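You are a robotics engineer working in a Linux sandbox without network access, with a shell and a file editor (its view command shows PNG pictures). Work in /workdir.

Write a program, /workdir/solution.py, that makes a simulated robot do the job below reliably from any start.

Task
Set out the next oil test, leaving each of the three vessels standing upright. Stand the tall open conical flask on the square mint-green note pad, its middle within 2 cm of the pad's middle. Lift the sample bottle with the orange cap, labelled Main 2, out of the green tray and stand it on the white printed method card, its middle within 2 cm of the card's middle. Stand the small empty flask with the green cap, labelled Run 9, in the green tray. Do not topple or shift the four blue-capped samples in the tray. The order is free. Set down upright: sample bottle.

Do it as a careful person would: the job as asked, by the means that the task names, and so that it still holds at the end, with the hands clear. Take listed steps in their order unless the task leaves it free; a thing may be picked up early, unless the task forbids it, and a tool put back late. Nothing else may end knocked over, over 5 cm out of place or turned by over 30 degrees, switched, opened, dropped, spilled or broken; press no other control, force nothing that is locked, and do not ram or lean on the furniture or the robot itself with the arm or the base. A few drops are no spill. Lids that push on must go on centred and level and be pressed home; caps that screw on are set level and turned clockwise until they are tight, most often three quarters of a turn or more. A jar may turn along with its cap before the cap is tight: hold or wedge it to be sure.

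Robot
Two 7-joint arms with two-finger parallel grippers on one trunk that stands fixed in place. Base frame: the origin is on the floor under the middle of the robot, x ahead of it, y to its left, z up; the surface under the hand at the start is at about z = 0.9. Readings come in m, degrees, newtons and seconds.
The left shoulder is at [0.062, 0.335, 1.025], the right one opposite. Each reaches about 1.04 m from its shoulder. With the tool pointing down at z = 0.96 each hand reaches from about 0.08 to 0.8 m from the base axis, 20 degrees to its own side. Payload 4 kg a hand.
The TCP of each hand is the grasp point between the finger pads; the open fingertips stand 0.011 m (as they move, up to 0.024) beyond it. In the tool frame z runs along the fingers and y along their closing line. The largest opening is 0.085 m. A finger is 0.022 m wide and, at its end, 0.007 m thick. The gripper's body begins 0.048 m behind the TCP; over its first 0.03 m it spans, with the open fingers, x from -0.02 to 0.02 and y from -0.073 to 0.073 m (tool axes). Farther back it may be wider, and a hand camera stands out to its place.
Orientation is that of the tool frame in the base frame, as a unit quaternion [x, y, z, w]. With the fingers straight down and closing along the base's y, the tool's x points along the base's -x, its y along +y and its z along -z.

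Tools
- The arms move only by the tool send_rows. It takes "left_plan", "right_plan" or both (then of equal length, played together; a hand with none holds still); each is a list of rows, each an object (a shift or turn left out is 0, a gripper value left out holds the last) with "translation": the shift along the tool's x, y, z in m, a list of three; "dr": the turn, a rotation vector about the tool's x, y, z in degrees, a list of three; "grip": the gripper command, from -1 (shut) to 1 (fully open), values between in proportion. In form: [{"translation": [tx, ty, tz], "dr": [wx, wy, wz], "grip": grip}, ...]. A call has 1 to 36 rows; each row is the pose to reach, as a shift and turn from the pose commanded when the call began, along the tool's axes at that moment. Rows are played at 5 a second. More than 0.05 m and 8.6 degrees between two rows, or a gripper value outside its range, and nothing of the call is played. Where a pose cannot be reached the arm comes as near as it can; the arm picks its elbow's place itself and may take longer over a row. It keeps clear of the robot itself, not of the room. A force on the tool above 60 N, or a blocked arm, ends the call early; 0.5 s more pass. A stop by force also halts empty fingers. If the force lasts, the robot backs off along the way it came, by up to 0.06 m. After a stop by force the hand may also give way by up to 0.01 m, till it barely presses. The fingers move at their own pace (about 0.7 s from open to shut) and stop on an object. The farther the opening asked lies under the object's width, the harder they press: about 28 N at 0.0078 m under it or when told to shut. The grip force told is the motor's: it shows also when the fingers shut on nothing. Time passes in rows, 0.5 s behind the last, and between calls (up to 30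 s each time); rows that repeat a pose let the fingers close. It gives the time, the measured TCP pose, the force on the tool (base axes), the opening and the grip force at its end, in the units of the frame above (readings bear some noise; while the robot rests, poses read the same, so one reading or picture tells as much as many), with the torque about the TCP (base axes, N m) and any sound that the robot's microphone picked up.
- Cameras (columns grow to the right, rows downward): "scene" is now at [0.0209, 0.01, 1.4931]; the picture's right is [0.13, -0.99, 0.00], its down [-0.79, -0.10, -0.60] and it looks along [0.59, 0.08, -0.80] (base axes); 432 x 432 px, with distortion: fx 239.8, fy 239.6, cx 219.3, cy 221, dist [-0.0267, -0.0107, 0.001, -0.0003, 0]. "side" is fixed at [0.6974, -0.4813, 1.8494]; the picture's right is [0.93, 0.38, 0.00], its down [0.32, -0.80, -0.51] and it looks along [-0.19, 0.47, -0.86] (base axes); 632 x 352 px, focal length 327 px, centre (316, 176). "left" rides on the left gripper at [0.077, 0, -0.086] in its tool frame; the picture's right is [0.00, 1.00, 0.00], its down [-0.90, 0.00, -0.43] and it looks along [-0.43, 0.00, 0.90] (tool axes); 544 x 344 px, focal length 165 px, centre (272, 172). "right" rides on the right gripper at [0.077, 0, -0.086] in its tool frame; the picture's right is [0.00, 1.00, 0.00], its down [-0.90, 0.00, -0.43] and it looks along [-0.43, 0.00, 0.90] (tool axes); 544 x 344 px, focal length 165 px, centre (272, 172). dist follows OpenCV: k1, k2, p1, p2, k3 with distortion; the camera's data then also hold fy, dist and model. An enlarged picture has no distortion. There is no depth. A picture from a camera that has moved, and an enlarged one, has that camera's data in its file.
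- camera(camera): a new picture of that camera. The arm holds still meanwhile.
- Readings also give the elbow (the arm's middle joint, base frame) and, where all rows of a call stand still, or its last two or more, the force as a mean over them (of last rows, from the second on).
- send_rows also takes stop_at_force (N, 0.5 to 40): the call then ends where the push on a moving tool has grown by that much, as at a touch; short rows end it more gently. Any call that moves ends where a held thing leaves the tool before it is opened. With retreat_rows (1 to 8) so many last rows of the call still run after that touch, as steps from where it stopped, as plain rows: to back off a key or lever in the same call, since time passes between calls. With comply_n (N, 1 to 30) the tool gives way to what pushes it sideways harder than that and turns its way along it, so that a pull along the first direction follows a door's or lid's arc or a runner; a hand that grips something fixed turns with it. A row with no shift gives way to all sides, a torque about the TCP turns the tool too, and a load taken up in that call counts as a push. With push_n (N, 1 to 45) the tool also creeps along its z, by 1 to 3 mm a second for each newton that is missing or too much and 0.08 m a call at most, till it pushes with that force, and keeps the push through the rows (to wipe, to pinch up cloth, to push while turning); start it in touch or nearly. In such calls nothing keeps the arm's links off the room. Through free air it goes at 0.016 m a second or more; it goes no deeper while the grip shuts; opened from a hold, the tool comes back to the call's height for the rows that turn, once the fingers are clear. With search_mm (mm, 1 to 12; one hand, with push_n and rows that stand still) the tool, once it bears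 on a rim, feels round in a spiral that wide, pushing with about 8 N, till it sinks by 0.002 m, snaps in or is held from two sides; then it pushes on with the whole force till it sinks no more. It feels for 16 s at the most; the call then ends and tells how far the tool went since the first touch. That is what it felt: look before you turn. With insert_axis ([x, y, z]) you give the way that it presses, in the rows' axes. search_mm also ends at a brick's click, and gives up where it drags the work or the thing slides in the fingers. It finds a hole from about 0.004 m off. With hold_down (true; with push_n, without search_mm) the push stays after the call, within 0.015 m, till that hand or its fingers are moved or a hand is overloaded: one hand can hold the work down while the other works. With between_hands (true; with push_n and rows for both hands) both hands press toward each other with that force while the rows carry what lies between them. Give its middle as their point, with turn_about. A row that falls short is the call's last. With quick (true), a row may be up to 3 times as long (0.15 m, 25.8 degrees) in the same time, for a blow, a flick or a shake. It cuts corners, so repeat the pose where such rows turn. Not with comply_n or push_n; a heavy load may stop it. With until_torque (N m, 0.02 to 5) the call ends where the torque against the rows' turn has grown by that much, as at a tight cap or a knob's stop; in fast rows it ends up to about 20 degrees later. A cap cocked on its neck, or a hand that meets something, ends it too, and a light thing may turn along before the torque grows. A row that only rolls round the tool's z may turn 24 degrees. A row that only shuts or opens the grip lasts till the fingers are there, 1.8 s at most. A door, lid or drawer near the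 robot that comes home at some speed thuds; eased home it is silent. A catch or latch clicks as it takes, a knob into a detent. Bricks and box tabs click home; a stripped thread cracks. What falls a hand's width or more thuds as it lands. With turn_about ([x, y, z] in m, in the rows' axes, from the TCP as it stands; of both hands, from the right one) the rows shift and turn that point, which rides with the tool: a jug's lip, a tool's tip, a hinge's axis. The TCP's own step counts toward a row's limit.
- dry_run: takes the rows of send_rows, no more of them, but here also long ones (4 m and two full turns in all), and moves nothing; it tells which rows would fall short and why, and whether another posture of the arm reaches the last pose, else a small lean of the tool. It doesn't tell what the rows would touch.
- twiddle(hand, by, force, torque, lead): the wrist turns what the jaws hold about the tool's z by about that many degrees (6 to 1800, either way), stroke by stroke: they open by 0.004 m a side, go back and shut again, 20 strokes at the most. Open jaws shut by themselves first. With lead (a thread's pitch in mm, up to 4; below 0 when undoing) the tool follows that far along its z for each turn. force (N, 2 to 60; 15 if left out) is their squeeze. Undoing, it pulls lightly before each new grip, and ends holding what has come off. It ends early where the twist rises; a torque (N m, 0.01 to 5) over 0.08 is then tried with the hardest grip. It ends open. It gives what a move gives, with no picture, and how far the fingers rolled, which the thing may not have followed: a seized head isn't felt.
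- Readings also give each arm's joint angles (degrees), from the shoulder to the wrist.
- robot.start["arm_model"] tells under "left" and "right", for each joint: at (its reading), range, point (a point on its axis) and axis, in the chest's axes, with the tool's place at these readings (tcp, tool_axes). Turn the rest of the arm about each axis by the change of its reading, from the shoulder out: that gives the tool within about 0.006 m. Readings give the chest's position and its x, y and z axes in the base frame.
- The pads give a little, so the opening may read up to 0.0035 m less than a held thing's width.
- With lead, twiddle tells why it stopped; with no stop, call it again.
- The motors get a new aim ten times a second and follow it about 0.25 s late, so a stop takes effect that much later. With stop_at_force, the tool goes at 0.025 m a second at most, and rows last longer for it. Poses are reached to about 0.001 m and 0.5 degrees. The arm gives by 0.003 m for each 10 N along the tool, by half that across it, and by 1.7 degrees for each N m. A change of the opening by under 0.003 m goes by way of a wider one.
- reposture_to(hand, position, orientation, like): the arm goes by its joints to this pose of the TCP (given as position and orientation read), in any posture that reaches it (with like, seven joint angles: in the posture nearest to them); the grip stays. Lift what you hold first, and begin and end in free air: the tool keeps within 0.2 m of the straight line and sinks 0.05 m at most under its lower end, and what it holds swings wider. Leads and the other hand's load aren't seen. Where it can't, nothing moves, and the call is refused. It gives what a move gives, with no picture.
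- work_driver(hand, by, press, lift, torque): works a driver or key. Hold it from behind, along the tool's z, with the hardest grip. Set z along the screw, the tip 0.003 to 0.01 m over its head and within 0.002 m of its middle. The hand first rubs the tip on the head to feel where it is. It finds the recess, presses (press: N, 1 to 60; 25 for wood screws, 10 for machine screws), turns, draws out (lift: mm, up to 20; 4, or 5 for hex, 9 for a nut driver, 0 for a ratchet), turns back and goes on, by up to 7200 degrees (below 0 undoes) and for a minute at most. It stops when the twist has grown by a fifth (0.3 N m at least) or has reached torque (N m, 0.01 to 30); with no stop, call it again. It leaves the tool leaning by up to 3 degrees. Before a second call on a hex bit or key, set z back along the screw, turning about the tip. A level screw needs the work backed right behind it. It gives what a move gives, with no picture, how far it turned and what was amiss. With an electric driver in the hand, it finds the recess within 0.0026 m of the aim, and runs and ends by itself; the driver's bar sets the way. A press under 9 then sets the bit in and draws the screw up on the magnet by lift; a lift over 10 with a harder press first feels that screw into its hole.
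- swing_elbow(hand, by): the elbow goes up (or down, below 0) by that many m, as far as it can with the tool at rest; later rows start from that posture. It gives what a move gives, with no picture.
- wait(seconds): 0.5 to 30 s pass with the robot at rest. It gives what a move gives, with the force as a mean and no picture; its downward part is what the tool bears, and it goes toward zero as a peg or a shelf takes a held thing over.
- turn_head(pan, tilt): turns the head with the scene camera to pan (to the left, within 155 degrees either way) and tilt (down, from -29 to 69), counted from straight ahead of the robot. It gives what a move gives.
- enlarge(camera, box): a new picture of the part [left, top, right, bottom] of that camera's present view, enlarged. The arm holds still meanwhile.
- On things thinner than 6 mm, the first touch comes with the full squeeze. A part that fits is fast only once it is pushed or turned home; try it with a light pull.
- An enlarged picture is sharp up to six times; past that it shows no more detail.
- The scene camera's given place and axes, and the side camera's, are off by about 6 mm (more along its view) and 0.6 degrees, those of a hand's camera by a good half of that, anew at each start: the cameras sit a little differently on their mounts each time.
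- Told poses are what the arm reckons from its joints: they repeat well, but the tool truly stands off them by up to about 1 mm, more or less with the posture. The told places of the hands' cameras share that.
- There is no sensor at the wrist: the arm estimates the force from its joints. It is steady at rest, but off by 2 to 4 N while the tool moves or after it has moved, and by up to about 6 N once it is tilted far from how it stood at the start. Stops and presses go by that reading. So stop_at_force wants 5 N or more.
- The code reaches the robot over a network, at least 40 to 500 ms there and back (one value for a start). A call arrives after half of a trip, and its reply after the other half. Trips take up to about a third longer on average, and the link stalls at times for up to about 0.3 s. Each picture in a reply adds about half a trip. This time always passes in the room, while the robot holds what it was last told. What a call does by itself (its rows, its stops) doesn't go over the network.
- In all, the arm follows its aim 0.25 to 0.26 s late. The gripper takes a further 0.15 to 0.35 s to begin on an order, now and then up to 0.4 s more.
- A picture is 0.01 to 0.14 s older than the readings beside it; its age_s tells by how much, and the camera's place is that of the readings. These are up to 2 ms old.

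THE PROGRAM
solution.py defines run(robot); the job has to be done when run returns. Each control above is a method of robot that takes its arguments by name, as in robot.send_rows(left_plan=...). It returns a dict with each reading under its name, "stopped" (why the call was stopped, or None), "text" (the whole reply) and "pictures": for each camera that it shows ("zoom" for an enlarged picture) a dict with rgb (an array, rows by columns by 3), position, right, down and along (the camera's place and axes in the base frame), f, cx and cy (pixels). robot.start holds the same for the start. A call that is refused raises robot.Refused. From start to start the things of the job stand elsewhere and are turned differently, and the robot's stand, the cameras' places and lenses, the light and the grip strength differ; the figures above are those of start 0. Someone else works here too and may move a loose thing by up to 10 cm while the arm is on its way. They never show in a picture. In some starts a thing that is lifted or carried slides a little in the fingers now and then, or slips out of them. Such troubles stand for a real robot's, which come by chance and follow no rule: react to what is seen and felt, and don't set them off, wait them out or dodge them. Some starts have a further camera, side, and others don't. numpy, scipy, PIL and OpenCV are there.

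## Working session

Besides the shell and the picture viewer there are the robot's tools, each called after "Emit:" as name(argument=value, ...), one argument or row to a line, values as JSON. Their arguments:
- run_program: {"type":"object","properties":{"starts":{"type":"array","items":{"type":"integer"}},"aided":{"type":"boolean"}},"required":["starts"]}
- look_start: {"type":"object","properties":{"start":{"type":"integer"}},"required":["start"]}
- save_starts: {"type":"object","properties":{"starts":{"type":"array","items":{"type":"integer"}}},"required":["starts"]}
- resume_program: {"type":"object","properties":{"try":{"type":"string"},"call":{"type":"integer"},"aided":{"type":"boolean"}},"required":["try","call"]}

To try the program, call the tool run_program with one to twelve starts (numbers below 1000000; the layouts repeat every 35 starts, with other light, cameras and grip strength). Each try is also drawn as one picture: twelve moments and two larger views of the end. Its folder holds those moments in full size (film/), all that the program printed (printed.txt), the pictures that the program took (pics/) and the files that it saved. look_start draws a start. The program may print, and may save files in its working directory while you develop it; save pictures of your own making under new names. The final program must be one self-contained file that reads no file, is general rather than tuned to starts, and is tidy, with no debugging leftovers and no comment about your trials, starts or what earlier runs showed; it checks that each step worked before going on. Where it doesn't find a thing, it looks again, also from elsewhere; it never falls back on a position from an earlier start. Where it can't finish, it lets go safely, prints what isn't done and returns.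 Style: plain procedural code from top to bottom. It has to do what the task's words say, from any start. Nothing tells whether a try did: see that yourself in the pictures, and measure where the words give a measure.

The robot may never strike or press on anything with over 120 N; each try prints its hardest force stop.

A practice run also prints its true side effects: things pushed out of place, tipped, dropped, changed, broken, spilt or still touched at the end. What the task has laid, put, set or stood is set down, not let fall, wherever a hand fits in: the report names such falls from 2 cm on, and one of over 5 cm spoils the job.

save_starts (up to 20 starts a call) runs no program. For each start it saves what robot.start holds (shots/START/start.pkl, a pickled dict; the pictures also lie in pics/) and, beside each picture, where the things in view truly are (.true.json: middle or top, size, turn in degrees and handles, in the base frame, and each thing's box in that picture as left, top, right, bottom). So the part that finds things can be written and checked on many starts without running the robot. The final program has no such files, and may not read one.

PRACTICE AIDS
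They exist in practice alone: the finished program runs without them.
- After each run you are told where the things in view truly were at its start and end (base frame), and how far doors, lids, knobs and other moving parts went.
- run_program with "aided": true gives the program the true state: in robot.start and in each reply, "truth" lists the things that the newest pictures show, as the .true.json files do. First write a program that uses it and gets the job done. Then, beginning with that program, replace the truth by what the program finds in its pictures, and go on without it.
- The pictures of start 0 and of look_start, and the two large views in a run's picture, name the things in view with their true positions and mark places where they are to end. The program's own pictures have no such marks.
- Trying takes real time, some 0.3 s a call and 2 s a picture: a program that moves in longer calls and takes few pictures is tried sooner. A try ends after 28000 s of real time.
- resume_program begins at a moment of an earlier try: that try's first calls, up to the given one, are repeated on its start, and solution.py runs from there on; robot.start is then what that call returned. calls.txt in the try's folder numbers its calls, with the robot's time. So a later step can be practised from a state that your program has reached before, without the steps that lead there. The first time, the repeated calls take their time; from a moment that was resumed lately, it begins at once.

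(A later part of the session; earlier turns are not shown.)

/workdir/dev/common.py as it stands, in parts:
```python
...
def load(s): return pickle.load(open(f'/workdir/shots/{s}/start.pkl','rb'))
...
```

Emit:
run_program(
  starts=[0,1,2,5,7,14],
  aided=true,
)

```text
start 0: the program ran to its end; ended at 89 s after 86 calls; force stops 0; side effects: none; picture: runs/004_start0/film.png
truly, at the start (base frame, m): conical flask middle [0.43, 0.322, 0.972], turned -53.0 degrees; mint note pad middle [0.426, 0.161, 0.904], turned 19.0 degrees; sample bottle middle [0.812, -0.246, 0.942], turned -135.0 degrees; method card middle [0.636, -0.214, 0.9], turned -93.0 degrees; sample flask middle [0.33, -0.2, 0.945], turned -90.0 degrees; green tray top [0.805, -0.169, 0.903], turned -90.0 degrees; sample flask middle [0.778, -0.095, 0.949], turned -132.0 degrees; sample flask middle [0.843, -0.187, 0.949], turned -128.0 degrees; sample bottle middle [0.76, -0.164, 0.942], turned -128.0 degrees; sample bottle middle [0.742, -0.215, 0.942], turned -140.0 degrees; screw cap middle [0.33, -0.2, 0.985], turned -90.0 degrees; mantle heat switch middle [0.538, 0.176, 0.964], turned to -0.0 degrees (shut 0.0, open 24.0); stirrer dial middle [0.531, 0.231, 0.965], turned to 0.0 degrees (shut 0.0, open 270.0); steel elbow middle [0.676, 0.22, 1.216], turned -90.0 degrees; big flange clamp middle [0.663, 0.262, 1.243], turned to -0.0 degrees (shut 0.0, open 60.0); boiling flask middle [0.676, 0.187, 1.081], turned -90.0 degrees
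truly, at the end (base frame, m): conical flask middle [0.426, 0.161, 0.98], turned -77.0 degrees; mint note pad middle [0.426, 0.161, 0.904], turned 19.0 degrees; sample bottle middle [0.637, -0.214, 0.939], turned -135.0 degrees; method card middle [0.637, -0.213, 0.9], turned -93.0 degrees; sample flask middle [0.851, -0.111, 0.949], turned -154.0 degrees; green tray top [0.805, -0.169, 0.903], turned -90.0 degrees; sample flask middle [0.778, -0.093, 0.949], turned -139.0 degrees; sample flask middle [0.843, -0.187, 0.949], turned -128.0 degrees; sample bottle middle [0.76, -0.164, 0.942], turned -128.0 degrees; sample bottle middle [0.742, -0.215, 0.942], turned -140.0 degrees; mantle heat switch middle [0.538, 0.176, 0.964], turned to -0.0 degrees (shut 0.0, open 24.0); stirrer dial middle [0.531, 0.231, 0.965], turned to 0.0 degrees (shut 0.0, open 270.0); boiling flask middle [0.676, 0.187, 1.081], turned -90.0 degrees; steel elbow middle [0.676, 0.22, 1.216], turned -90.0 degrees; big flange clamp middle [0.663, 0.262, 1.243], turned to -0.0 degrees (shut 0.0, open 60.0); heating mantle middle [0.684, 0.205, 0.999], turned -90.0 degrees
truly, parts that move: mantle heat switch turns from 0 (shut) to 24 (open) degrees: -0 at the start, -0 to -0 on the way, -0 at the end; stirrer dial turns from 0 (shut) to 270 (open) degrees: 0 at the start, 0 to 0 on the way, 0 at the end; big flange clamp turns from 0 (shut) to 60 (open) degrees: -0 at the start, -0 to -0 on the way, -0 at the end; joint clamp lock screw turns from 0 (shut) to 180 (open) degrees: 0 at the start, 0 to 0 on the way, 0 at the end; black joint clamp turns from 0 (shut) to 100 (open) degrees: 0 at the start, 0 to 0 on the way, 0 at the end
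ight t 68.0 [ 0.35 -0.5   1.18] err [ 1.8 -0.3  3.3] 0.3  [40, 10, 87, 79, -10, 100, 45] F [-0.4, 1.1, 0.4] w 0.0535 0.1 []
pre left t 69.9 [0.43  0.322 1.125] err [0.9 0.2 0.1] 0.4  [5, 8, 5, 84, -1, 89, 112] F [-0.7, 0.0, 0.7] w 0.0766 0.0 []
   see conical [0.43, 0.322, 0.972] tilt 0 rel [  -1.   -0. -153.] 
pre left t 71.2 [0.43  0.322 1.085] err [-1.   0.5 -0.1] 0.5  [5, 8, 5, 91, 0, 81, 112] F [-0.8, -0.6, 0.7] w 0.0766 0.1 []
   see conical [0.43, 0.322, 0.972] tilt 0 rel [   1.   -1. -113.] 
pre left t 72.3 [0.43  0.322 1.055] err [ 0.  -0.7  0.5] 0.2  [5, 9, 4, 95, -1, 76, 112] F [-0.3, 0.0, 0.7] w 0.0766 0.1 []
   see conical [0.43, 0.322, 0.972] tilt 0 rel [  0.   1. -84.] 
down left t 74.4 [0.43  0.322 1.025] err [ 0.4  0.1 -0.7] 0.4  [4, 10, 4, 99, -1, 71, 112] F [-0.6, -0.4, 1.5] w 0.0766 0.1 []
   see conical [0.43, 0.322, 0.972] tilt 0 rel [ -0.  -0. -52.] 
  grip 0.0363 27.7 [0.0, 0.0, 1.5] None
   see conical [0.43, 0.322, 0.973] tilt 0 rel [ -1.  -0. -52.] 
lift left t 77.4 [0.43  0.322 1.035] err [-0.3  0.1 -0.4] 0.1  [4, 9, 4, 98, -1, 72, 112] F [-1.0, 0.4, -2.7] w 0.0363 27.7 []
   see conical [0.43, 0.322, 0.982] tilt 0 rel [  0.  -0. -53.] 
lift left t 79.0 [0.43  0.322 1.05 ] err [-0.1  0.5  0.8] 0.0  [4, 9, 4, 96, -1, 75, 112] F [-0.7, 0.2, -3.1] w 0.0363 27.4 []
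   see conical [0.43, 0.322, 0.998] tilt 0 rel [  0.  -1. -53.] 
   see pad [0.426, 0.161, 0.904] tilt 0 rel [  -4. -162. -147.] 
carry left t 81.9 [0.426 0.161 1.05 ] err [-0.5 -0.4 -0.8] 0.4  [19, 14, -8, 90, 2, 77, 109] F [0.3, 1.4, -0.5] w 0.0363 27.4 []
   see conical [0.425, 0.161, 0.997] tilt 1 rel [ -1.   0. -52.] 
   see pad [0.426, 0.161, 0.904] tilt 0 rel [   1.    0. -145.] 
lower left t 83.2 [0.426 0.161 1.048] err [ 0.4  0.2 -0.3] 0.3  [19, 14, -8, 90, 2, 76, 109] F [-0.1, 0.2, -1.0] w 0.0363 27.7 []
   see conical [0.426, 0.161, 0.996] tilt 0 rel [ -0.  -0. -52.] 
touch left t 85.1 [0.426 0.161 1.025] err [0.3 0.3 7.9] 0.1 stopped in row 1 (left hand): the force on the tool changed by as much as was asked; the commanded pose now li [19, 14, -8, 92, 2, 73, 109] F [-0.4, 1.4, 1.8] w 0.0363 27.7 []
   see conical [0.426, 0.161, 0.981] tilt 0 rel [ -0.  -0. -52.] 
  grip 0.0766 0.0 [-0.2, 1.2, 1.3] None
   see conical [0.426, 0.161, 0.98] tilt 0 rel [ -0.  -0. -53.] 
clear left t 88.5 [0.426 0.161 1.123] err [-0.5  0.3  0. ] 0.1  [18, 12, -8, 78, 2, 89, 109] F [-0.7, 0.5, -0.5] w 0.0766 0.1 []
   see conical [0.426, 0.161, 0.98] tilt 0 rel [   0.   -1. -143.]

start 1: the program ran to its end; ended at 107 s after 86 calls; force stops 0; side effects: note pad was pushed out of place; picture: runs/004_start1/film.png
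truly, at the start (base frame, m): conical flask middle [0.288, 0.232, 0.972], turned -27.0 degrees; mint note pad middle [0.286, -0.01, 0.904], turned -5.0 degrees; sample bottle middle [0.812, -0.246, 0.942], turned -135.0 degrees; method card middle [0.636, -0.213, 0.9], turned -93.0 degrees; sample flask middle [0.33, -0.2, 0.945], turned -90.0 degrees; green tray top [0.805, -0.169, 0.903], turned -90.0 degrees; sample flask middle [0.778, -0.095, 0.949], turned -132.0 degrees; sample flask middle [0.843, -0.187, 0.949], turned -128.0 degrees; sample bottle middle [0.76, -0.164, 0.942], turned -128.0 degrees; sample bottle middle [0.742, -0.215, 0.942], turned -140.0 degrees; boiling flask middle [0.676, 0.188, 1.081], turned -90.0 degrees; mantle heat switch middle [0.538, 0.177, 0.964], turned to -0.0 degrees (shut 0.0, open 24.0); steel elbow middle [0.676, 0.22, 1.216], turned -90.0 degrees; stirrer dial middle [0.531, 0.232, 0.965], turned to 0.0 degrees (shut 0.0, open 270.0); screw cap middle [0.33, -0.2, 0.985], turned -90.0 degrees; heating mantle middle [0.684, 0.205, 0.999], turned -90.0 degrees
truly, at the end (base frame, m): conical flask middle [0.28, -0.091, 0.972], turned -62.0 degrees; mint note pad middle [0.275, -0.172, 0.904], turned -3.0 degrees; sample bottle middle [0.637, -0.212, 0.939], turned -136.0 degrees; method card middle [0.637, -0.213, 0.9], turned -93.0 degrees; sample flask middle [0.851, -0.11, 0.949], turned -154.0 degrees; green tray top [0.806, -0.169, 0.903], turned -90.0 degrees; sample flask middle [0.777, -0.092, 0.949], turned -141.0 degrees; sample flask middle [0.844, -0.187, 0.949], turned -128.0 degrees; sample bottle middle [0.761, -0.164, 0.942], turned -128.0 degrees; sample bottle middle [0.743, -0.215, 0.942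], turned -140.0 degrees; cork ring middle [0.55, -0.45, 0.915], turned -90.0 degrees; blue shop towel middle [0.52, -0.093, 0.9], its own corners [[0.448, 0.04, 0.902], [0.456, -0.23, 0.9], [0.591, -0.226, 0.9], [0.583, 0.044, 0.9]], 100% lying open; steel hose barb middle [0.545, -0.099, 0.914], turned -90.0 degrees; white blanking plug middle [0.557, -0.072, 0.911], turned -90.0 degrees; centring ring middle [0.573, -0.116, 0.905], turned -90.0 degrees; lab beaker middle [0.63, -0.67, 0.947], turned -60.0 degrees
truly, parts that move: mantle heat switch turns from 0 (shut) to 24 (open) degrees: -0 at the start, -0 to -0 on the way, -0 at the end; stirrer dial turns from 0 (shut) to 270 (open) degrees: 0 at the start, 0 to 0 on the way, 0 at the end; big flange clamp turns from 0 (shut) to 60 (open) degrees: -0 at the start, -0 to -0 on the way, -0 at the end; black joint clamp turns from 0 (shut) to 100 (open) degrees: 0 at the start, 0 to 0 on the way, 0 at the end
rr [ 1.7 -0.6  0.5] 0.6  [31, 6, 70, 79, -5, 99, 39] F [-1.0, 1.0, 0.6] w 0.0536 0.0 []
pre left t 81.4 [0.288 0.232 1.125] err [-0.8 -0.4  0. ] 0.2  [8, -9, -12, 100, -2, 89, 115] F [0.5, -1.1, 1.7] w 0.0764 0.0 []
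   see conical [0.288, 0.232, 0.972] tilt 0 rel [   1.    0. -153.] 
pre left t 83.1 [0.288 0.232 1.085] err [0.6 0.1 0.5] 0.4  [8, -8, -13, 107, -2, 82, 115] F [1.4, 0.2, 2.1] w 0.0764 0.1 []
   see conical [0.288, 0.232, 0.972] tilt 0 rel [  -1.   -0. -113.] 
pre left t 84.8 [0.288 0.232 1.055] err [-0.3  0.1 -0.7] 0.4  [8, -8, -13, 112, -2, 76, 114] F [1.7, -0.8, 0.1] w 0.0764 0.1 []
   see conical [0.288, 0.232, 0.972] tilt 0 rel [  0.  -0. -82.] 
down left t 87.2 [0.288 0.232 1.025] err [ 0.5  0.1 -0.2] 0.3  [8, -6, -13, 116, -1, 70, 113] F [1.8, 0.6, 1.1] w 0.0764 0.1 []
   see conical [0.288, 0.232, 0.972] tilt 0 rel [ -1.  -0. -53.] 
  grip 0.0356 30.7 [1.6, 0.6, 1.1] None
   see conical [0.288, 0.232, 0.973] tilt 0 rel [ -1.  -0. -52.] 
lift left t 91.4 [0.288 0.232 1.035] err [-0.1  0.3 -0.3] 0.0  [8, -7, -13, 115, -1, 72, 114] F [1.9, 0.6, -0.3] w 0.0356 30.6 []
   see conical [0.287, 0.232, 0.982] tilt 0 rel [ -1.  -0. -53.] 
lift left t 93.1 [0.288 0.232 1.05 ] err [0.1 0.1 0.5] 0.0  [8, -7, -13, 112, -2, 75, 114] F [1.4, 0.7, -0.5] w 0.0364 30.6 []
   see conical [0.288, 0.232, 0.974] tilt 0 rel [ -0.  -0. -77.] 
   see pad [0.286, -0.01, 0.904] tilt 0 rel [  -2. -242. -146.] 
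carry left t 97.5 [ 0.286 -0.01   1.05 ] err [-0.5 -0.8  0.2] 0.2  [33, 17, -32, 88, 9, 77, 102] F [1.7, 2.1, -0.1] w 0.0359 30.4 []
   see conical [0.285, -0.01, 0.977] tilt 0 rel [ -1.   1. -73.] 
   see pad [0.28, -0.09, 0.904] tilt 0 rel [  -5.  -79. -146.] 
lower left t 100.4 [ 0.28  -0.09   1.048] err [0.3 0.1 1.8] 0.1  [43, 26, -32, 76, 14, 82, 93] F [1.1, 2.4, 5.3] w 0.0359 31.1 []
   see conical [0.28, -0.09, 0.976] tilt 0 rel [ -0.  -0. -74.] 
touch left t 102.2 [ 0.28  -0.09   1.025] err [ 0.3 -0.3 24. ] 0.3 stopped in row 1 (left hand): the force on the tool changed by as much as was asked; the commanded pose now li [42, 26, -32, 76, 14, 81, 93] F [0.7, 0.5, 0.6] w 0.0359 30.6 []
   see conical [0.28, -0.091, 0.975] tilt 1 rel [ -0.  -1. -74.] 
  grip 0.0772 0.1 [1.7, 0.5, 1.1] None
   see conical [0.28, -0.091, 0.972] tilt 0 rel [ -0.  -1. -77.] 
clear left t 106.3 [ 0.28  -0.09   1.139] err [ 0.1 -0.4 -0. ] 0.1  [44, 25, -32, 60, 13, 97, 95] F [2.4, -0.2, 1.4] w 0.0772 0.2 []
   see conical [0.28, -0.091, 0.972] tilt 0 rel [  -0.   -1. -167.]

start 2: the program ran to its end; ended at 101 s after 88 calls; force stops 0; side effects: none; picture: runs/004_start2/film.png
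truly, at the start (base frame, m): conical flask middle [0.29, 0.306, 0.972], turned -157.0 degrees; mint note pad middle [0.293, 0.045, 0.904], turned 142.0 degrees; sample bottle middle [0.812, -0.246, 0.942], turned -135.0 degrees; method card middle [0.636, -0.213, 0.9], turned -93.0 degrees; sample flask middle [0.33, -0.2, 0.945], turned -90.0 degrees; green tray top [0.805, -0.169, 0.903], turned -90.0 degrees; sample flask middle [0.778, -0.095, 0.949], turned -132.0 degrees; sample flask middle [0.843, -0.187, 0.949], turned -128.0 degrees; sample bottle middle [0.76, -0.164, 0.942], turned -128.0 degrees; sample bottle middle [0.742, -0.215, 0.942], turned -140.0 degrees; screw cap middle [0.33, -0.2, 0.985], turned -90.0 degrees; mantle heat switch middle [0.538, 0.177, 0.964], turned to -0.0 degrees (shut 0.0, open 24.0); stirrer dial middle [0.531, 0.232, 0.965], turned to 0.0 degrees (shut 0.0, open 270.0); blue shop towel middle [0.52, -0.093, 0.9], its own corners [[0.448, 0.04, 0.902], [0.456, -0.23, 0.9], [0.591, -0.226, 0.9], [0.583, 0.044, 0.9]], 100% lying open; steel hose barb middle [0.545, -0.099, 0.914], turned -90.0 degrees; centring ring middle [0.573, -0.116, 0.905], turned -90.0 degrees
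truly, at the end (base frame, m): conical flask middle [0.292, 0.046, 0.98], turned 161.0 degrees; mint note pad middle [0.293, 0.045, 0.904], turned 142.0 degrees; sample bottle middle [0.637, -0.212, 0.939], turned -135.0 degrees; method card middle [0.636, -0.213, 0.9], turned -92.0 degrees; sample flask middle [0.85, -0.109, 0.949], turned -154.0 degrees; green tray top [0.806, -0.169, 0.903], turned -90.0 degrees; sample flask middle [0.778, -0.093, 0.949], turned -136.0 degrees; sample flask middle [0.844, -0.187, 0.949], turned -128.0 degrees; sample bottle middle [0.76, -0.163, 0.942], turned -128.0 degrees; sample bottle middle [0.742, -0.214, 0.942], turned -140.0 degrees; mantle heat switch middle [0.538, 0.177, 0.964], turned to -0.0 degrees (shut 0.0, open 24.0); cork ring middle [0.55, -0.45, 0.915], turned -90.0 degrees; stirrer dial middle [0.531, 0.232, 0.965], turned to 0.0 degrees (shut 0.0, open 270.0); blue shop towel middle [0.52, -0.093, 0.9], its own corners [[0.448, 0.04, 0.902], [0.456, -0.23, 0.9], [0.591, -0.226, 0.9], [0.583, 0.044, 0.9]], 100% lying open; steel hose barb middle [0.545, -0.099, 0.914], turned -90.0 degrees; white blanking plug middle [0.557, -0.072, 0.911], turned -90.0 degrees
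truly, parts that move: mantle heat switch turns from 0 (shut) to 24 (open) degrees: -0 at the start, -0 to -0 on the way, -0 at the end; stirrer dial turns from 0 (shut) to 270 (open) degrees: 0 at the start, 0 to 0 on the way, 0 at the end; black joint clamp turns from 0 (shut) to 100 (open) degrees: 0 at the start, 0 to 0 on the way, 0 at the end; big flange clamp turns from 0 (shut) to 60 (open) degrees: -0 at the start, -0 to -0 on the way, -0 at the end
0764 0.2 []
   see conical [0.29, 0.306, 0.972] tilt 0 rel [   0.    0. -153.] 
pre left t 78.0 [0.29  0.306 1.085] err [-0.1 -0.2 -0.5] 0.2  [8, -11, 2, 109, 0, 82, 111] F [-0.8, 0.2, 1.1] w 0.0764 0.2 []
   see conical [0.255, 0.238, 0.972] tilt 0 rel [ -35.  -68. -113.] MOVED
pre left t 79.6 [0.255 0.238 1.085] err [-0.1  0.   0.1] 0.7  [12, -14, -10, 110, -2, 82, 96] F [-0.1, 1.3, 0.0] w 0.0764 0.0 []
   see conical [0.255, 0.238, 0.972] tilt 0 rel [   0.    0. -113.] 
pre left t 81.2 [0.255 0.238 1.055] err [ 0.6  0.7 -0.3] 0.6  [12, -12, -9, 115, -2, 77, 96] F [-0.5, -0.4, 0.7] w 0.0764 0.1 []
   see conical [0.255, 0.238, 0.972] tilt 0 rel [ -1.  -1. -83.] 
down left t 83.4 [0.255 0.238 1.025] err [-0.6 -0.4  0.5] 0.1  [13, -11, -10, 120, -2, 71, 96] F [-0.6, 0.4, 0.8] w 0.0764 0.2 []
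   see conical [0.255, 0.238, 0.972] tilt 0 rel [  1.   0. -54.] 
  grip 0.0364 37.5 [-0.6, -0.3, -0.1] None
   see conical [0.255, 0.238, 0.973] tilt 0 rel [  0.   1. -53.] 
lift left t 86.8 [0.255 0.238 1.035] err [-0.4  0.4 -0.4] 0.0  [13, -12, -10, 119, -2, 73, 96] F [-1.0, -0.4, -1.8] w 0.0364 37.1 []
   see conical [0.255, 0.239, 0.981] tilt 0 rel [  0.   1. -54.] 
lift left t 88.3 [0.255 0.238 1.05 ] err [1.1 0.1 0.2] 0.1  [13, -12, -9, 116, -2, 76, 96] F [-1.1, -0.3, -2.6] w 0.0364 37.3 []
   see conical [0.256, 0.238, 0.996] tilt 0 rel [ -0.  -0. -54.] 
   see pad [0.293, 0.045, 0.904] tilt 0 rel [  37. -193. -146.] 
carry left t 91.8 [0.293 0.045 1.05 ] err [0.2 0.  0.2] 0.2  [29, 10, -25, 96, 4, 75, 106] F [-1.0, 1.5, -2.6] w 0.0364 36.9 []
   see conical [0.293, 0.044, 0.997] tilt 0 rel [ -0.  -1. -53.] 
   see pad [0.293, 0.045, 0.904] tilt 0 rel [  -0.    0. -146.] 
lower left t 93.5 [0.293 0.045 1.048] err [ 0.3 -0.2 -0.6] 0.3  [29, 10, -25, 96, 4, 75, 106] F [-1.4, 0.7, -1.8] w 0.0364 37.0 []
   see conical [0.293, 0.045, 0.994] tilt 0 rel [ -0.   0. -53.] 
touch left t 95.6 [0.293 0.045 1.025] err [-0.3 -0.1  9. ] 0.4 stopped in row 1 (left hand): the force on the tool changed by as much as was asked; the commanded pose now li [30, 11, -26, 98, 5, 73, 106] F [-1.4, 0.4, 0.4] w 0.0364 37.4 []
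   see conical [0.292, 0.045, 0.981] tilt 0 rel [ -1.   0. -53.] 
  grip 0.0767 0.0 [-1.0, 0.1, -0.5] None
   see conical [0.292, 0.046, 0.98] tilt 0 rel [ -1.   1. -54.] 
clear left t 99.9 [0.293 0.045 1.124] err [0.1 0.6 0.1] 0.1  [29, 9, -26, 84, 4, 89, 107] F [-0.8, -1.1, -1.8] w 0.0767 0.1 []
   see conical [0.292, 0.046, 0.98] tilt 0 rel [  -1.    1. -144.]

start 5: the program ran to its end; ended at 91 s after 76 calls; force stops 0; side effects: bottle c was dropped, not set down; picture: runs/004_start5/film.png
truly, at the start (base frame, m): conical flask middle [0.406, 0.057, 0.972], turned 165.0 degrees; mint note pad middle [0.433, -0.084, 0.904], turned 85.0 degrees; sample bottle middle [0.912, -0.246, 0.942], turned -135.0 degrees; method card middle [0.736, -0.213, 0.9], turned -93.0 degrees; sample flask middle [0.43, -0.2, 0.945], turned -90.0 degrees; green tray top [0.905, -0.169, 0.903], turned -90.0 degrees; sample flask middle [0.878, -0.095, 0.949], turned -132.0 degrees; sample flask middle [0.943, -0.187, 0.949], turned -128.0 degrees; sample bottle middle [0.86, -0.164, 0.942], turned -128.0 degrees; sample bottle middle [0.842, -0.215, 0.942], turned -140.0 degrees; screw cap middle [0.43, -0.2, 0.985], turned -90.0 degrees; mantle heat switch middle [0.638, 0.177, 0.964], turned to -0.0 degrees (shut 0.0, open 24.0); stirrer dial middle [0.631, 0.232, 0.965], turned to 0.0 degrees (shut 0.0, open 270.0); blue shop towel middle [0.62, -0.093, 0.9], its own corners [[0.548, 0.04, 0.902], [0.556, -0.23, 0.9], [0.691, -0.226, 0.9], [0.683, 0.044, 0.9]], 100% lying open; steel hose barb middle [0.645, -0.099, 0.914], turned -90.0 degrees; centring ring middle [0.673, -0.116, 0.905], turned -90.0 degrees
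truly, at the end (base frame, m): conical flask middle [0.433, -0.081, 0.98], turned 157.0 degrees; mint note pad middle [0.433, -0.086, 0.904], turned 85.0 degrees; sample bottle middle [0.912, -0.247, 0.942], turned -139.0 degrees; method card middle [0.736, -0.213, 0.9], turned -93.0 degrees; sample flask middle [0.953, -0.11, 0.949], turned -156.0 degrees; green tray top [0.906, -0.169, 0.903], turned -90.0 degrees; sample flask middle [0.877, -0.092, 0.949], turned -141.0 degrees; sample flask middle [0.944, -0.187, 0.949], turned -128.0 degrees; sample bottle middle [0.861, -0.164, 0.942], turned -128.0 degrees; sample bottle middle [0.842, -0.215, 0.942], turned -140.0 degrees; blue shop towel middle [0.62, -0.093, 0.9], its own corners [[0.548, 0.04, 0.902], [0.556, -0.23, 0.9], [0.691, -0.226, 0.9], [0.683, 0.044, 0.9]], 100% lying open; steel hose barb middle [0.645, -0.099, 0.914], turned -90.0 degrees; white blanking plug middle [0.657, -0.072, 0.911], turned -90.0 degrees; centring ring middle [0.673, -0.116, 0.905], turned -90.0 degrees; mantle heat switch middle [0.638, 0.177, 0.964], turned to -0.0 degrees (shut 0.0, open 24.0); cork ring middle [0.65, -0.45, 0.915], turned -90.0 degrees
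truly, parts that move: mantle heat switch turns from 0 (shut) to 24 (open) degrees: -0 at the start, -0 to -0 on the way, -0 at the end; stirrer dial turns from 0 (shut) to 270 (open) degrees: 0 at the start, 0 to 0 on the way, 0 at the end; joint clamp lock screw turns from 0 (shut) to 180 (open) degrees: 0 at the start, 0 to 0 on the way, 0 at the end; black joint clamp turns from 0 (shut) to 100 (open) degrees: 0 at the start, 0 to 0 on the way, 0 at the end
  1.18] err [ 1.1 -0.7  0.9] 0.4  [-35, 4, -5, 78, 0, 99, 31] F [1.0, 1.6, 0.1] w 0.0536 0.1 []
pre left t 70.6 [0.406 0.057 1.125] err [-0.3 -0.2 -0.2] 0.1  [38, 17, 0, 71, 0, 92, 111] F [1.1, 0.1, -0.2] w 0.0764 0.1 []
   see conical [0.406, 0.057, 0.972] tilt 0 rel [   0.    0. -153.] 
pre left t 72.0 [0.406 0.057 1.085] err [ 0.5 -0.1 -0.3] 0.1  [37, 18, -1, 78, 0, 84, 111] F [-0.4, 1.0, 0.4] w 0.0764 0.0 []
   see conical [0.406, 0.057, 0.972] tilt 0 rel [  -0.    0. -113.] 
pre left t 73.2 [0.406 0.057 1.055] err [0.2 0.6 0.1] 0.3  [39, 18, 2, 83, 0, 79, 111] F [0.3, -0.1, 0.3] w 0.0764 0.1 []
   see conical [0.406, 0.057, 0.972] tilt 0 rel [ -0.  -1. -83.] 
down left t 75.5 [0.406 0.057 1.025] err [-1.1 -0.2  0.2] 0.3  [39, 19, 1, 87, 0, 74, 111] F [-0.7, 0.3, 1.7] w 0.0764 0.0 []
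   see conical [0.406, 0.057, 0.972] tilt 0 rel [  1.   0. -53.] 
  grip 0.0356 36.2 [-0.1, -0.6, -0.1] None
   see conical [0.406, 0.058, 0.973] tilt 0 rel [  1.   1. -52.] 
lift left t 78.6 [0.406 0.057 1.035] err [ 0.2 -0.2  0.5] 0.0  [39, 19, 1, 85, 0, 76, 111] F [0.3, 0.6, -2.4] w 0.0356 36.9 []
   see conical [0.406, 0.058, 0.983] tilt 0 rel [ -0.   1. -53.] 
lift left t 80.0 [0.406 0.057 1.05 ] err [0.  0.  0.2] 0.0  [39, 18, 1, 83, 0, 78, 111] F [0.0, -0.4, -1.3] w 0.0356 36.7 []
   see conical [0.406, 0.058, 0.998] tilt 0 rel [  0.   1. -52.] 
   see pad [0.433, -0.084, 0.904] tilt 0 rel [  27. -141. -146.] 
carry left t 83.0 [ 0.433 -0.084  1.05 ] err [ 0.1 -0.4  1. ] 0.2  [46, 36, -3, 56, 2, 89, 109] F [0.3, 0.5, 1.8] w 0.036 36.7 []
   see conical [0.433, -0.082, 0.981] tilt 1 rel [ -0.   2. -70.] 
   see pad [0.433, -0.085, 0.904] tilt 0 rel [  -0.   -1. -147.] 
lower left t 84.7 [ 0.433 -0.085  1.048] err [-0.2  0.6  2.7] 0.2  [47, 35, -1, 56, 1, 88, 110] F [0.4, 1.6, 4.4] w 0.036 36.6 []
   see conical [0.433, -0.082, 0.981] tilt 1 rel [  0.   2. -70.] 
touch left t 86.2 [ 0.433 -0.085  1.025] err [ 0.   0.5 25.8] 0.3 stopped in row 1 (left hand): the force on the tool changed by as much as was asked; the commanded pose now li [47, 35, -1, 56, 1, 88, 110] F [1.0, -0.3, -0.6] w 0.036 37.1 []
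   see conical [0.433, -0.082, 0.981] tilt 1 rel [  0.   3. -70.] 
  grip 0.0768 0.0 [0.7, -0.7, -0.3] None
   see conical [0.433, -0.081, 0.98] tilt 0 rel [  0.   3. -71.] 
clear left t 90.5 [ 0.433 -0.084  1.141] err [-0.6  0.4 -0.2] 0.1  [47, 37, -2, 36, 1, 106, 110] F [0.8, 0.4, 0.5] w 0.0768 0.0 []
   see conical [0.433, -0.081, 0.98] tilt 0 rel [   1.    3. -160.]

start 7: the program ran to its end; ended at 48 s after 62 calls; force stops 0; side effects: none; picture: runs/004_start7/film.png
truly, at the start (base frame, m): conical flask middle [0.359, 0.088, 0.972], turned -119.0 degrees; mint note pad middle [0.297, -0.152, 0.904], turned -176.0 degrees; sample bottle middle [0.812, -0.346, 0.942], turned -135.0 degrees; method card middle [0.636, -0.314, 0.9], turned -93.0 degrees; sample flask middle [0.33, -0.3, 0.945], turned -90.0 degrees; green tray top [0.805, -0.269, 0.903], turned -90.0 degrees; sample flask middle [0.778, -0.195, 0.949], turned -132.0 degrees; sample flask middle [0.843, -0.287, 0.949], turned -128.0 degrees; sample bottle middle [0.76, -0.264, 0.942], turned -128.0 degrees; sample bottle middle [0.742, -0.315, 0.942], turned -140.0 degrees; screw cap middle [0.33, -0.3, 0.985], turned -90.0 degrees; mantle heat switch middle [0.538, 0.076, 0.964], turned to -0.0 degrees (shut 0.0, open 24.0); stirrer dial middle [0.531, 0.131, 0.965], turned to 0.0 degrees (shut 0.0, open 270.0); cork ring middle [0.55, -0.55, 0.915], turned -90.0 degrees; boiling flask middle [0.676, 0.087, 1.081], turned -90.0 degrees; steel elbow middle [0.676, 0.12, 1.216], turned -90.0 degrees
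truly, at the end (base frame, m): conical flask middle [0.358, 0.08, 0.972], turned -119.0 degrees; mint note pad middle [0.297, -0.152, 0.904], turned -176.0 degrees; sample bottle middle [0.812, -0.346, 0.942], turned -135.0 degrees; method card middle [0.636, -0.314, 0.9], turned -93.0 degrees; sample flask middle [0.349, -0.282, 0.945], turned -99.0 degrees; green tray top [0.805, -0.269, 0.903], turned -90.0 degrees; sample flask middle [0.778, -0.195, 0.949], turned -132.0 degrees; sample flask middle [0.843, -0.287, 0.949], turned -128.0 degrees; sample bottle middle [0.76, -0.264, 0.942], turned -128.0 degrees; sample bottle middle [0.742, -0.315, 0.942], turned -140.0 degrees; screw cap middle [0.349, -0.282, 0.985], turned -99.0 degrees; mantle heat switch middle [0.538, 0.076, 0.964], turned to -0.0 degrees (shut 0.0, open 24.0); stirrer dial middle [0.531, 0.131, 0.965], turned to 0.0 degrees (shut 0.0, open 270.0); blue shop towel middle [0.519, -0.193, 0.9], its own corners [[0.448, -0.06, 0.902], [0.456, -0.33, 0.9], [0.591, -0.326, 0.9], [0.583, -0.056, 0.9]], 100% lying open; steel hose barb middle [0.545, -0.199, 0.914], turned -90.0 degrees; centring ring middle [0.573, -0.216, 0.905], turned -90.0 degrees
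truly, parts that move: mantle heat switch turns from 0 (shut) to 24 (open) degrees: -0 at the start, -0 to -0 on the way, -0 at the end; stirrer dial turns from 0 (shut) to 270 (open) degrees: 0 at the start, 0 to 0 on the way, 0 at the end; big flange clamp turns from 0 (shut) to 60 (open) degrees: -0 at the start, -0 to -0 on the way, -0 at the end; joint clamp lock screw turns from 0 (shut) to 180 (open) degrees: 0 at the start, 0 to 0 on the way, 0 at the end; black joint clamp turns from 0 (shut) to 100 (open) degrees: 0 at the start, 0 to 0 on the way, 0 at the end
-49, 118, -175] F [-1.4, 1.2, -1.6] w 0.0 29.0 []
 right t 30.5 [ 0.35 -0.5   1.18] err [  19.6  200.4 -155.7] 105.5  [52, 62, 133, 113, -49, 117, -175] F [-2.0, -0.1, -0.8] w 0.0 28.3 []
pre left t 33.1 [0.359 0.088 1.125] err [-0.3 -0.7  1.4] 0.1  [40, 10, 2, 81, 0, 89, 111] F [0.5, -1.5, -0.4] w 0.0764 0.0 []
   see conical [0.359, 0.088, 0.972] tilt 0 rel [   0.    1. -154.] 
pre left t 34.3 [0.359 0.088 1.085] err [ 0.3  0.  -0.8] 0.1  [40, 10, 2, 88, 0, 82, 111] F [0.2, -1.1, 0.3] w 0.0764 0.1 []
   see conical [0.359, 0.088, 0.972] tilt 0 rel [  -0.    0. -112.] 
pre left t 35.3 [0.359 0.088 1.055] err [-0.5  0.2  0.6] 0.1  [40, 11, 1, 93, 0, 76, 111] F [-0.1, -0.9, -0.4] w 0.0764 0.0 []
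   see conical [0.359, 0.088, 0.972] tilt 0 rel [  1.  -0. -84.] 
down left t 37.2 [0.359 0.088 1.025] err [ 0.   0.1 -0.6] 0.4  [39, 12, 1, 97, 0, 71, 111] F [-0.7, -1.2, 0.4] w 0.0764 0.0 []
   see conical [0.359, 0.088, 0.972] tilt 0 rel [  0.  -0. -52.] 
  grip 0.0365 35.6 [-0.6, -1.1, 0.7] None
   see conical [0.359, 0.088, 0.972] tilt 0 rel [  0.  -0. -53.] 
lift left t 40.0 [0.359 0.088 1.035] err [-0.4  0.4  0. ] 0.0  [39, 12, 1, 96, 0, 73, 111] F [0.1, -0.8, -0.8] w 0.0365 36.3 []
   see conical [0.359, 0.088, 0.983] tilt 0 rel [  0.  -0. -52.] 
lift left t 41.2 [0.359 0.088 1.05 ] err [0.8 0.  0.1] 0.0  [39, 11, 1, 93, 0, 76, 111] F [0.0, -0.8, -1.7] w 0.0365 35.7 []
   see conical [0.36, 0.088, 0.998] tilt 0 rel [  0.   0. -52.] 
   see pad [0.297, -0.152, 0.904] tilt 0 rel [ -63. -240. -146.] 
carry left t 42.4 [ 0.297 -0.152  1.05 ] err [ 60.7 232.1   0. ] 24.3  [43, 12, 4, 93, -1, 76, 111] F [-0.1, -0.9, -1.2] w 0.0365 35.8 []
   see conical [0.358, 0.08, 0.997] tilt 0 rel [  0.  -0. -53.] 
   see pad [0.297, -0.152, 0.904] tilt 0 rel [ -61. -232. -146.] 
lower left t 43.5 [ 0.297 -0.152  1.048] err [ 60.6 232.3   2.2] 24.3  [43, 12, 4, 93, -1, 76, 111] F [-0.1, -0.9, -1.2] w 0.0365 35.7 []
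   see conical [0.358, 0.08, 0.998] tilt 0 rel [  0.  -0. -52.] 
touch left t 44.5 [ 0.297 -0.152  1.025] err [ 60.7 232.3  25.1] 24.3  [43, 12, 4, 93, -1, 76, 111] F [-0.2, -0.9, -1.2] w 0.0365 35.7 []
   see conical [0.358, 0.08, 0.997] tilt 0 rel [  0.  -0. -53.] 
  grip 0.0764 0.0 [-0.1, -0.5, 0.1] None
   see conical [0.358, 0.08, 0.972] tilt 0 rel [  0.  -0. -78.] 
clear left t 47.5 [0.358 0.08  1.14 ] err [  0.2   0.  -75.7] 0.0  [42, 11, 4, 91, -1, 78, 111] F [-0.1, -1.3, -0.3] w 0.0764 0.1 []
   see conical [0.358, 0.08, 0.972] tilt 0 rel [  0.  -0. -93.]

start 14: the program ran to its end; ended at 94 s after 86 calls; force stops 0; side effects: none; picture: runs/004_start14/film.png
truly, at the start (base frame, m): conical flask middle [0.432, 0.339, 0.972], turned -155.0 degrees; mint note pad middle [0.33, -0.015, 0.904], turned -43.0 degrees; sample bottle middle [0.862, -0.196, 0.942], turned -135.0 degrees; method card middle [0.686, -0.164, 0.9], turned -93.0 degrees; sample flask middle [0.38, -0.15, 0.945], turned -90.0 degrees; sample flask middle [0.828, -0.045, 0.949], turned -132.0 degrees; sample flask middle [0.893, -0.137, 0.949], turned -128.0 degrees; sample bottle middle [0.81, -0.114, 0.942], turned -128.0 degrees; sample bottle middle [0.792, -0.165, 0.942], turned -140.0 degrees; screw cap middle [0.38, -0.15, 0.985], turned -90.0 degrees; mantle heat switch middle [0.588, 0.226, 0.964], turned to -0.0 degrees (shut 0.0, open 24.0); stirrer dial middle [0.581, 0.281, 0.965], turned to 0.0 degrees (shut 0.0, open 270.0); blue shop towel middle [0.57, -0.043, 0.9], its own corners [[0.498, 0.09, 0.902], [0.506, -0.18, 0.9], [0.641, -0.176, 0.9], [0.633, 0.094, 0.9]], 100% lying open; white blanking plug middle [0.607, -0.023, 0.911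], turned -90.0 degrees; steel hose barb middle [0.595, -0.049, 0.914], turned -90.0 degrees; cork ring middle [0.6, -0.4, 0.915], turned -90.0 degrees
truly, at the end (base frame, m): conical flask middle [0.329, -0.015, 0.98], turned 152.0 degrees; mint note pad middle [0.33, -0.015, 0.904], turned -43.0 degrees; sample bottle middle [0.687, -0.165, 0.939], turned -135.0 degrees; method card middle [0.687, -0.163, 0.9], turned -92.0 degrees; sample flask middle [0.881, -0.077, 0.949], turned -158.0 degrees; sample flask middle [0.828, -0.044, 0.949], turned -133.0 degrees; sample flask middle [0.893, -0.137, 0.949], turned -128.0 degrees; sample bottle middle [0.81, -0.114, 0.942], turned -128.0 degrees; sample bottle middle [0.792, -0.165, 0.942], turned -140.0 degrees; blue shop towel middle [0.57, -0.043, 0.9], its own corners [[0.498, 0.09, 0.902], [0.506, -0.18, 0.9], [0.641, -0.176, 0.9], [0.633, 0.094, 0.9]], 100% lying open; steel hose barb middle [0.595, -0.049, 0.914], turned -90.0 degrees; white blanking plug middle [0.607, -0.023, 0.911], turned -90.0 degrees; centring ring middle [0.623, -0.066, 0.905], turned -90.0 degrees; cork ring middle [0.6, -0.4, 0.915], turned -90.0 degrees; mantle heat switch middle [0.588, 0.226, 0.964], turned to -0.0 degrees (shut 0.0, open 24.0); screw cap middle [0.687, -0.165, 0.971], turned -135.0 degrees
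truly, parts that move: mantle heat switch turns from 0 (shut) to 24 (open) degrees: -0 at the start, -0 to -0 on the way, -0 at the end; stirrer dial turns from 0 (shut) to 270 (open) degrees: 0 at the start, 0 to 0 on the way, 0 at the end; black joint clamp turns from 0 (shut) to 100 (open) degrees: 0 at the start, 0 to 0 on the way, 0 at the end; big flange clamp turns from 0 (shut) to 60 (open) degrees: -0 at the start, -0 to -0 on the way, -0 at the end
[ 0.9 -0.1  1.5] 0.6  [87, -31, 72, 79, 31, 109, -6] F [-0.2, 0.2, 1.0] w 0.0536 0.0 []
pre left t 71.4 [0.432 0.339 1.125] err [ 0.6 -0.7  0.5] 0.2  [3, 8, 6, 84, -1, 89, 112] F [-2.0, 0.3, -0.4] w 0.0764 0.0 []
   see conical [0.432, 0.339, 0.972] tilt 0 rel [  -1.    1. -153.] 
pre left t 72.7 [0.432 0.339 1.085] err [-0.7  0.3 -0.5] 0.4  [3, 8, 6, 91, -1, 81, 112] F [-1.6, 1.4, -0.8] w 0.0764 0.1 []
   see conical [0.432, 0.339, 0.972] tilt 0 rel [   1.   -0. -113.] 
pre left t 73.9 [0.432 0.339 1.055] err [-0.5 -0.1 -0.7] 0.4  [3, 9, 5, 95, -1, 76, 112] F [-1.6, -1.2, -0.2] w 0.0764 0.0 []
   see conical [0.432, 0.339, 0.972] tilt 0 rel [  1.   0. -82.] 
down left t 76.1 [0.432 0.339 1.025] err [0.2 0.1 0.7] 0.4  [3, 10, 5, 99, -1, 71, 112] F [-0.9, 0.1, -0.6] w 0.0764 0.1 []
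   see conical [0.432, 0.339, 0.972] tilt 0 rel [ -0.  -0. -54.] 
  grip 0.0356 27.7 [-0.6, 0.4, -0.3] None
   see conical [0.432, 0.339, 0.973] tilt 0 rel [ -0.  -0. -53.] 
lift left t 79.4 [0.432 0.339 1.035] err [0.2 0.6 0.1] 0.0  [3, 10, 5, 98, -1, 73, 112] F [-1.4, 0.0, -2.7] w 0.0356 27.5 []
   see conical [0.432, 0.339, 0.981] tilt 0 rel [ -0.  -1. -54.] 
lift left t 80.6 [0.432 0.339 1.05 ] err [ 0.4 -0.9 -0.3] 0.0  [3, 9, 5, 95, -1, 75, 112] F [-0.5, -0.7, -1.7] w 0.0356 27.5 []
   see conical [0.432, 0.338, 0.996] tilt 0 rel [ -0.  -0. -54.] 
   see pad [0.33, -0.015, 0.904] tilt 0 rel [-102. -353. -146.] 
carry left t 85.9 [ 0.33  -0.015  1.05 ] err [ 0.5 -0.5 -0.4] 0.3  [38, 19, -19, 84, 6, 78, 105] F [-1.4, -0.9, -3.0] w 0.0356 27.4 []
   see conical [0.33, -0.016, 0.996] tilt 0 rel [ -1.  -1. -54.] 
   see pad [0.33, -0.015, 0.904] tilt 0 rel [  -1.    1. -146.] 
lower left t 87.4 [ 0.33  -0.015  1.048] err [0.3 0.6 0.1] 0.4  [38, 20, -19, 83, 7, 78, 104] F [-0.4, 0.1, -2.9] w 0.0356 27.7 []
   see conical [0.33, -0.014, 0.994] tilt 0 rel [ -0.   0. -54.] 
touch left t 89.3 [ 0.33  -0.015  1.025] err [-0.3 -0.1  8.9] 0.2 stopped in row 1 (left hand): the force on the tool changed by as much as was asked; the commanded pose now li [38, 20, -19, 86, 7, 76, 104] F [-1.2, 0.8, -0.7] w 0.0356 27.5 []
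   see conical [0.329, -0.015, 0.981] tilt 0 rel [ -1.   0. -53.] 
  grip 0.0772 0.1 [-0.7, 0.6, -1.3] None
   see conical [0.329, -0.015, 0.98] tilt 0 rel [ -1.   0. -54.] 
clear left t 93.3 [ 0.33  -0.015  1.124] err [ 0.3  0.5 -0. ] 0.1  [38, 18, -20, 71, 6, 92, 105] F [-1.0, -0.5, -1.0] w 0.0772 0.1 []
   see conical [0.329, -0.015, 0.98] tilt 0 rel [  -1.   -0. -144.]
```

```bash
cd /workdir/runs; grep -v "^pre\|^down" 004_start5/printed.txt | sed -n 1,48p | cut -c1-250 | grep -v "^left_\|^right_\|^chest\|^head"; echo; sed -n 1,5p 004_start7/printed.txt | cut -c1-200; grep -h "MOVED\|LOST" 004_*/printed.txt | cut -c1-200; cd ../dev; python3 -c "
from common import *
for s in range(20):
    d=load(s); print(s,np.round(d['left_joint angles']).astype(int).tolist(),np.round(d['right_joint angles']).astype(int).tolist())
"
```

```text
 left t 1.3 [0.341 0.067 1.2  ] err [-0.4  0.4  0.3] 0.2  [43, 10, 1, 66, 0, 103, 137] F [0.2, -0.9, -0.2] w 0.0852 0.0 []
 left t 4.0 [0.3  0.36 1.2 ] err [-0.3  0.2  0.3] 0.6  [20, -10, 21, 87, 4, 103, 121] F [0.1, 0.3, -0.6] w 0.0852 0.1 []
 right t 7.3 [ 0.42 -0.3   1.19] err [ 0.1  0.4 -0.7] 0.1  [-36, 12, -53, 71, 10, 101, 75] F [1.7, 1.2, 0.1] w 0.0852 0.0 []
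 right t 10.4 [ 0.55 -0.28  1.17] err [-0.5 -0.2  0. ] 0.4  [-27, 9, -38, 81, 6, 67, -1] F [0.5, -1.1, 0.5] w 0.0852 0.1 []
lean 39
   see bottle [0.912, -0.246, 0.942] tilt 0 rel [   6.   -2. -141.] 
   see bottle [0.912, -0.246, 0.942] tilt 0 rel [   6.    2. -100.] 
   see bottle [0.912, -0.246, 0.942] tilt 0 rel [  6.   1. -69.] 
   see bottle [0.912, -0.246, 0.942] tilt 0 rel [  6.   1. -40.] 
  grip 0.038 35.9 [2.4, -1.0, 0.3] None
   see bottle [0.912, -0.246, 0.942] tilt 0 rel [  6.   1. -40.] 
lift right t 22.6 [ 0.906 -0.248  0.992] err [ 0.3 -0.1  0.3] 0.1  [-6, 58, -31, 40, 25, 48, 1] F [1.6, -0.3, -1.4] w 0.038 35.8 []
   see bottle [0.913, -0.246, 0.952] tilt 0 rel [  7.   2. -40.] 
lift right t 25.7 [ 0.906 -0.248  1.082] err [-0.6 -0.2  1.2] 0.3 stopped in row 6 (right hand): the held thing left the tool; the commanded pose is now the measured one [-2, 59, -31, 20, 23, 65, 6] F [0.4, -0.9, -1.0] w 0.0 29.7 []
   see bottle [0.912, -0.247, 0.942] tilt 0 rel [   7.    1. -141.] 
LOST t: 25.7
right joints allow a turn about the tool's z of: [180.0, -170.0]
stopped in row 6 (right hand): the held thing left the tool; the commanded pose is now the measured one
   see bottle [0.912, -0.247, 0.942] tilt 0 rel [   7.    1. -141.] 
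lean 49
 right t 31.8 [ 0.5  -0.25  1.12] err [-0.8  0.8 -1.1] 0.2  [-93, 26, -104, 114, -3, 30, 40] F [1.8, -0.9, 0.5] w 0.0 30.1 []
   see small [0.43, -0.2, 0.945] tilt 0 rel [   1.    7. -146.] 
   see small [0.43, -0.2, 0.945] tilt 0 rel [   1.    7. -107.] 
   see small [0.43, -0.2, 0.945] tilt 0 rel [  2.   7. -76.] 
   see small [0.43, -0.2, 0.945] tilt 0 rel [  2.   8. -47.] 
  grip 0.0308 36.7 [0.4, 1.1, 2.1] None
   see small [0.431, -0.2, 0.945] tilt 0 rel [  3.   8. -47.] 
lift right t 42.3 [ 0.429 -0.207  1.002] err [ 0.3 -0.5 -0.4] 0.2  [-70, 53, -90, 116, 12, 41, 63] F [2.5, 1.4, 0.0] w 0.0308 37.2 []
   see small [0.431, -0.2, 0.955] tilt 0 rel [  2.   8. -46.] 

 left t 1.3 [ 0.346 -0.002  1.2  ] err [-0.4 -0.2 -0.5] 0.1  [48, 19, -1, 55, 0, 106, 131] F [0.8, -0.6, -1.9] w 0.0851 0.0 []
 left t 4.6 [0.3  0.36 1.2 ] err [-0.4  0.6  0.4] 0.3  [24, -11, 23, 87, 4, 103, 120] F [0.8, -1.5, 0.8] w 0.0851 0.0 []
 right t 7.4 [ 0.42 -0.3   1.19] err [ -3.  -68.9 -24.3] 36.1  [47, 42, 120, 80, -41, 117, -175] F [-3.6, -1.3, 0.6] w 0.0851 0.0 []
 right t 8.2 [ 0.55 -0.28  1.17] err [-132.9  -88.6   -4.8] 117.3  [47, 42, 120, 80, -41, 117, -176] F [-2.8, 0.0, -1.1] w 0.0851 0.1 []
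lean 25
   see conical [0.255, 0.238, 0.972] tilt 0 rel [ -35.  -68. -113.] MOVED
LOST t: 25.7
LOST t: 15.6
LOST t: 26.5
0 [25, 10, -15, 70, 3, 101, 141] [78, -5, 47, 77, 4, 106, 150]
1 [24, 36, -14, 41, 9, 104, 147] [64, -8, 33, 80, 5, 107, 150]
2 [28, 11, -13, 74, 3, 95, 139] [-43, 10, -68, 83, 9, 93, 156]
3 [36, 12, -3, 64, 1, 104, 140] [115, -26, 70, 88, 24, 100, 138]
4 [34, 12, -7, 74, 2, 94, 139] [122, -27, 71, 80, 27, 107, 135]
5 [42, 13, 2, 76, 0, 91, 140] [-42, 17, -78, 82, 17, 95, 146]
6 [29, 8, -7, 73, 1, 99, 144] [-31, 12, -60, 79, 10, 95, 153]
7 [46, 20, 0, 65, 0, 95, 134] [10, 10, 40, 82, -6, 90, -151]
8 [33, 28, -5, 43, 3, 109, 143] [34, 0, 6, 74, 0, 106, 152]
9 [8, 21, -34, 72, 11, 90, 141] [99, -11, 58, 77, 10, 108, 142]
10 [36, 32, -10, 40, 6, 108, 137] [83, -16, 57, 83, 14, 106, 158]
11 [12, 20, -28, 72, 9, 90, 142] [111, -16, 80, 88, 16, 95, 150]
12 [40, 12, 0, 76, 0, 92, 140] [130, -20, 89, 81, 20, 98, 142]
13 [23, 36, -17, 45, 10, 100, 145] [116, -20, 79, 90, 20, 94, 144]
14 [23, 8, -15, 80, 2, 92, 142] [128, -17, 91, 79, 17, 100, 146]
15 [32, 9, -5, 74, 1, 98, 143] [27, -1, -1, 80, 0, 100, 152]
16 [24, 9, -16, 75, 2, 96, 141] [119, -28, 70, 88, 27, 101, 135]
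17 [30, 24, -8, 55, 3, 101, 143] [118, -32, 81, 85, 31, 99, 146]
18 [22, 23, -18, 68, 7, 91, 142] [41, -1, 13, 75, 0, 106, 152]
19 [23, 22, -16, 68, 6, 90, 143] [29, 0, 0, 75, 0, 105, 152]
```

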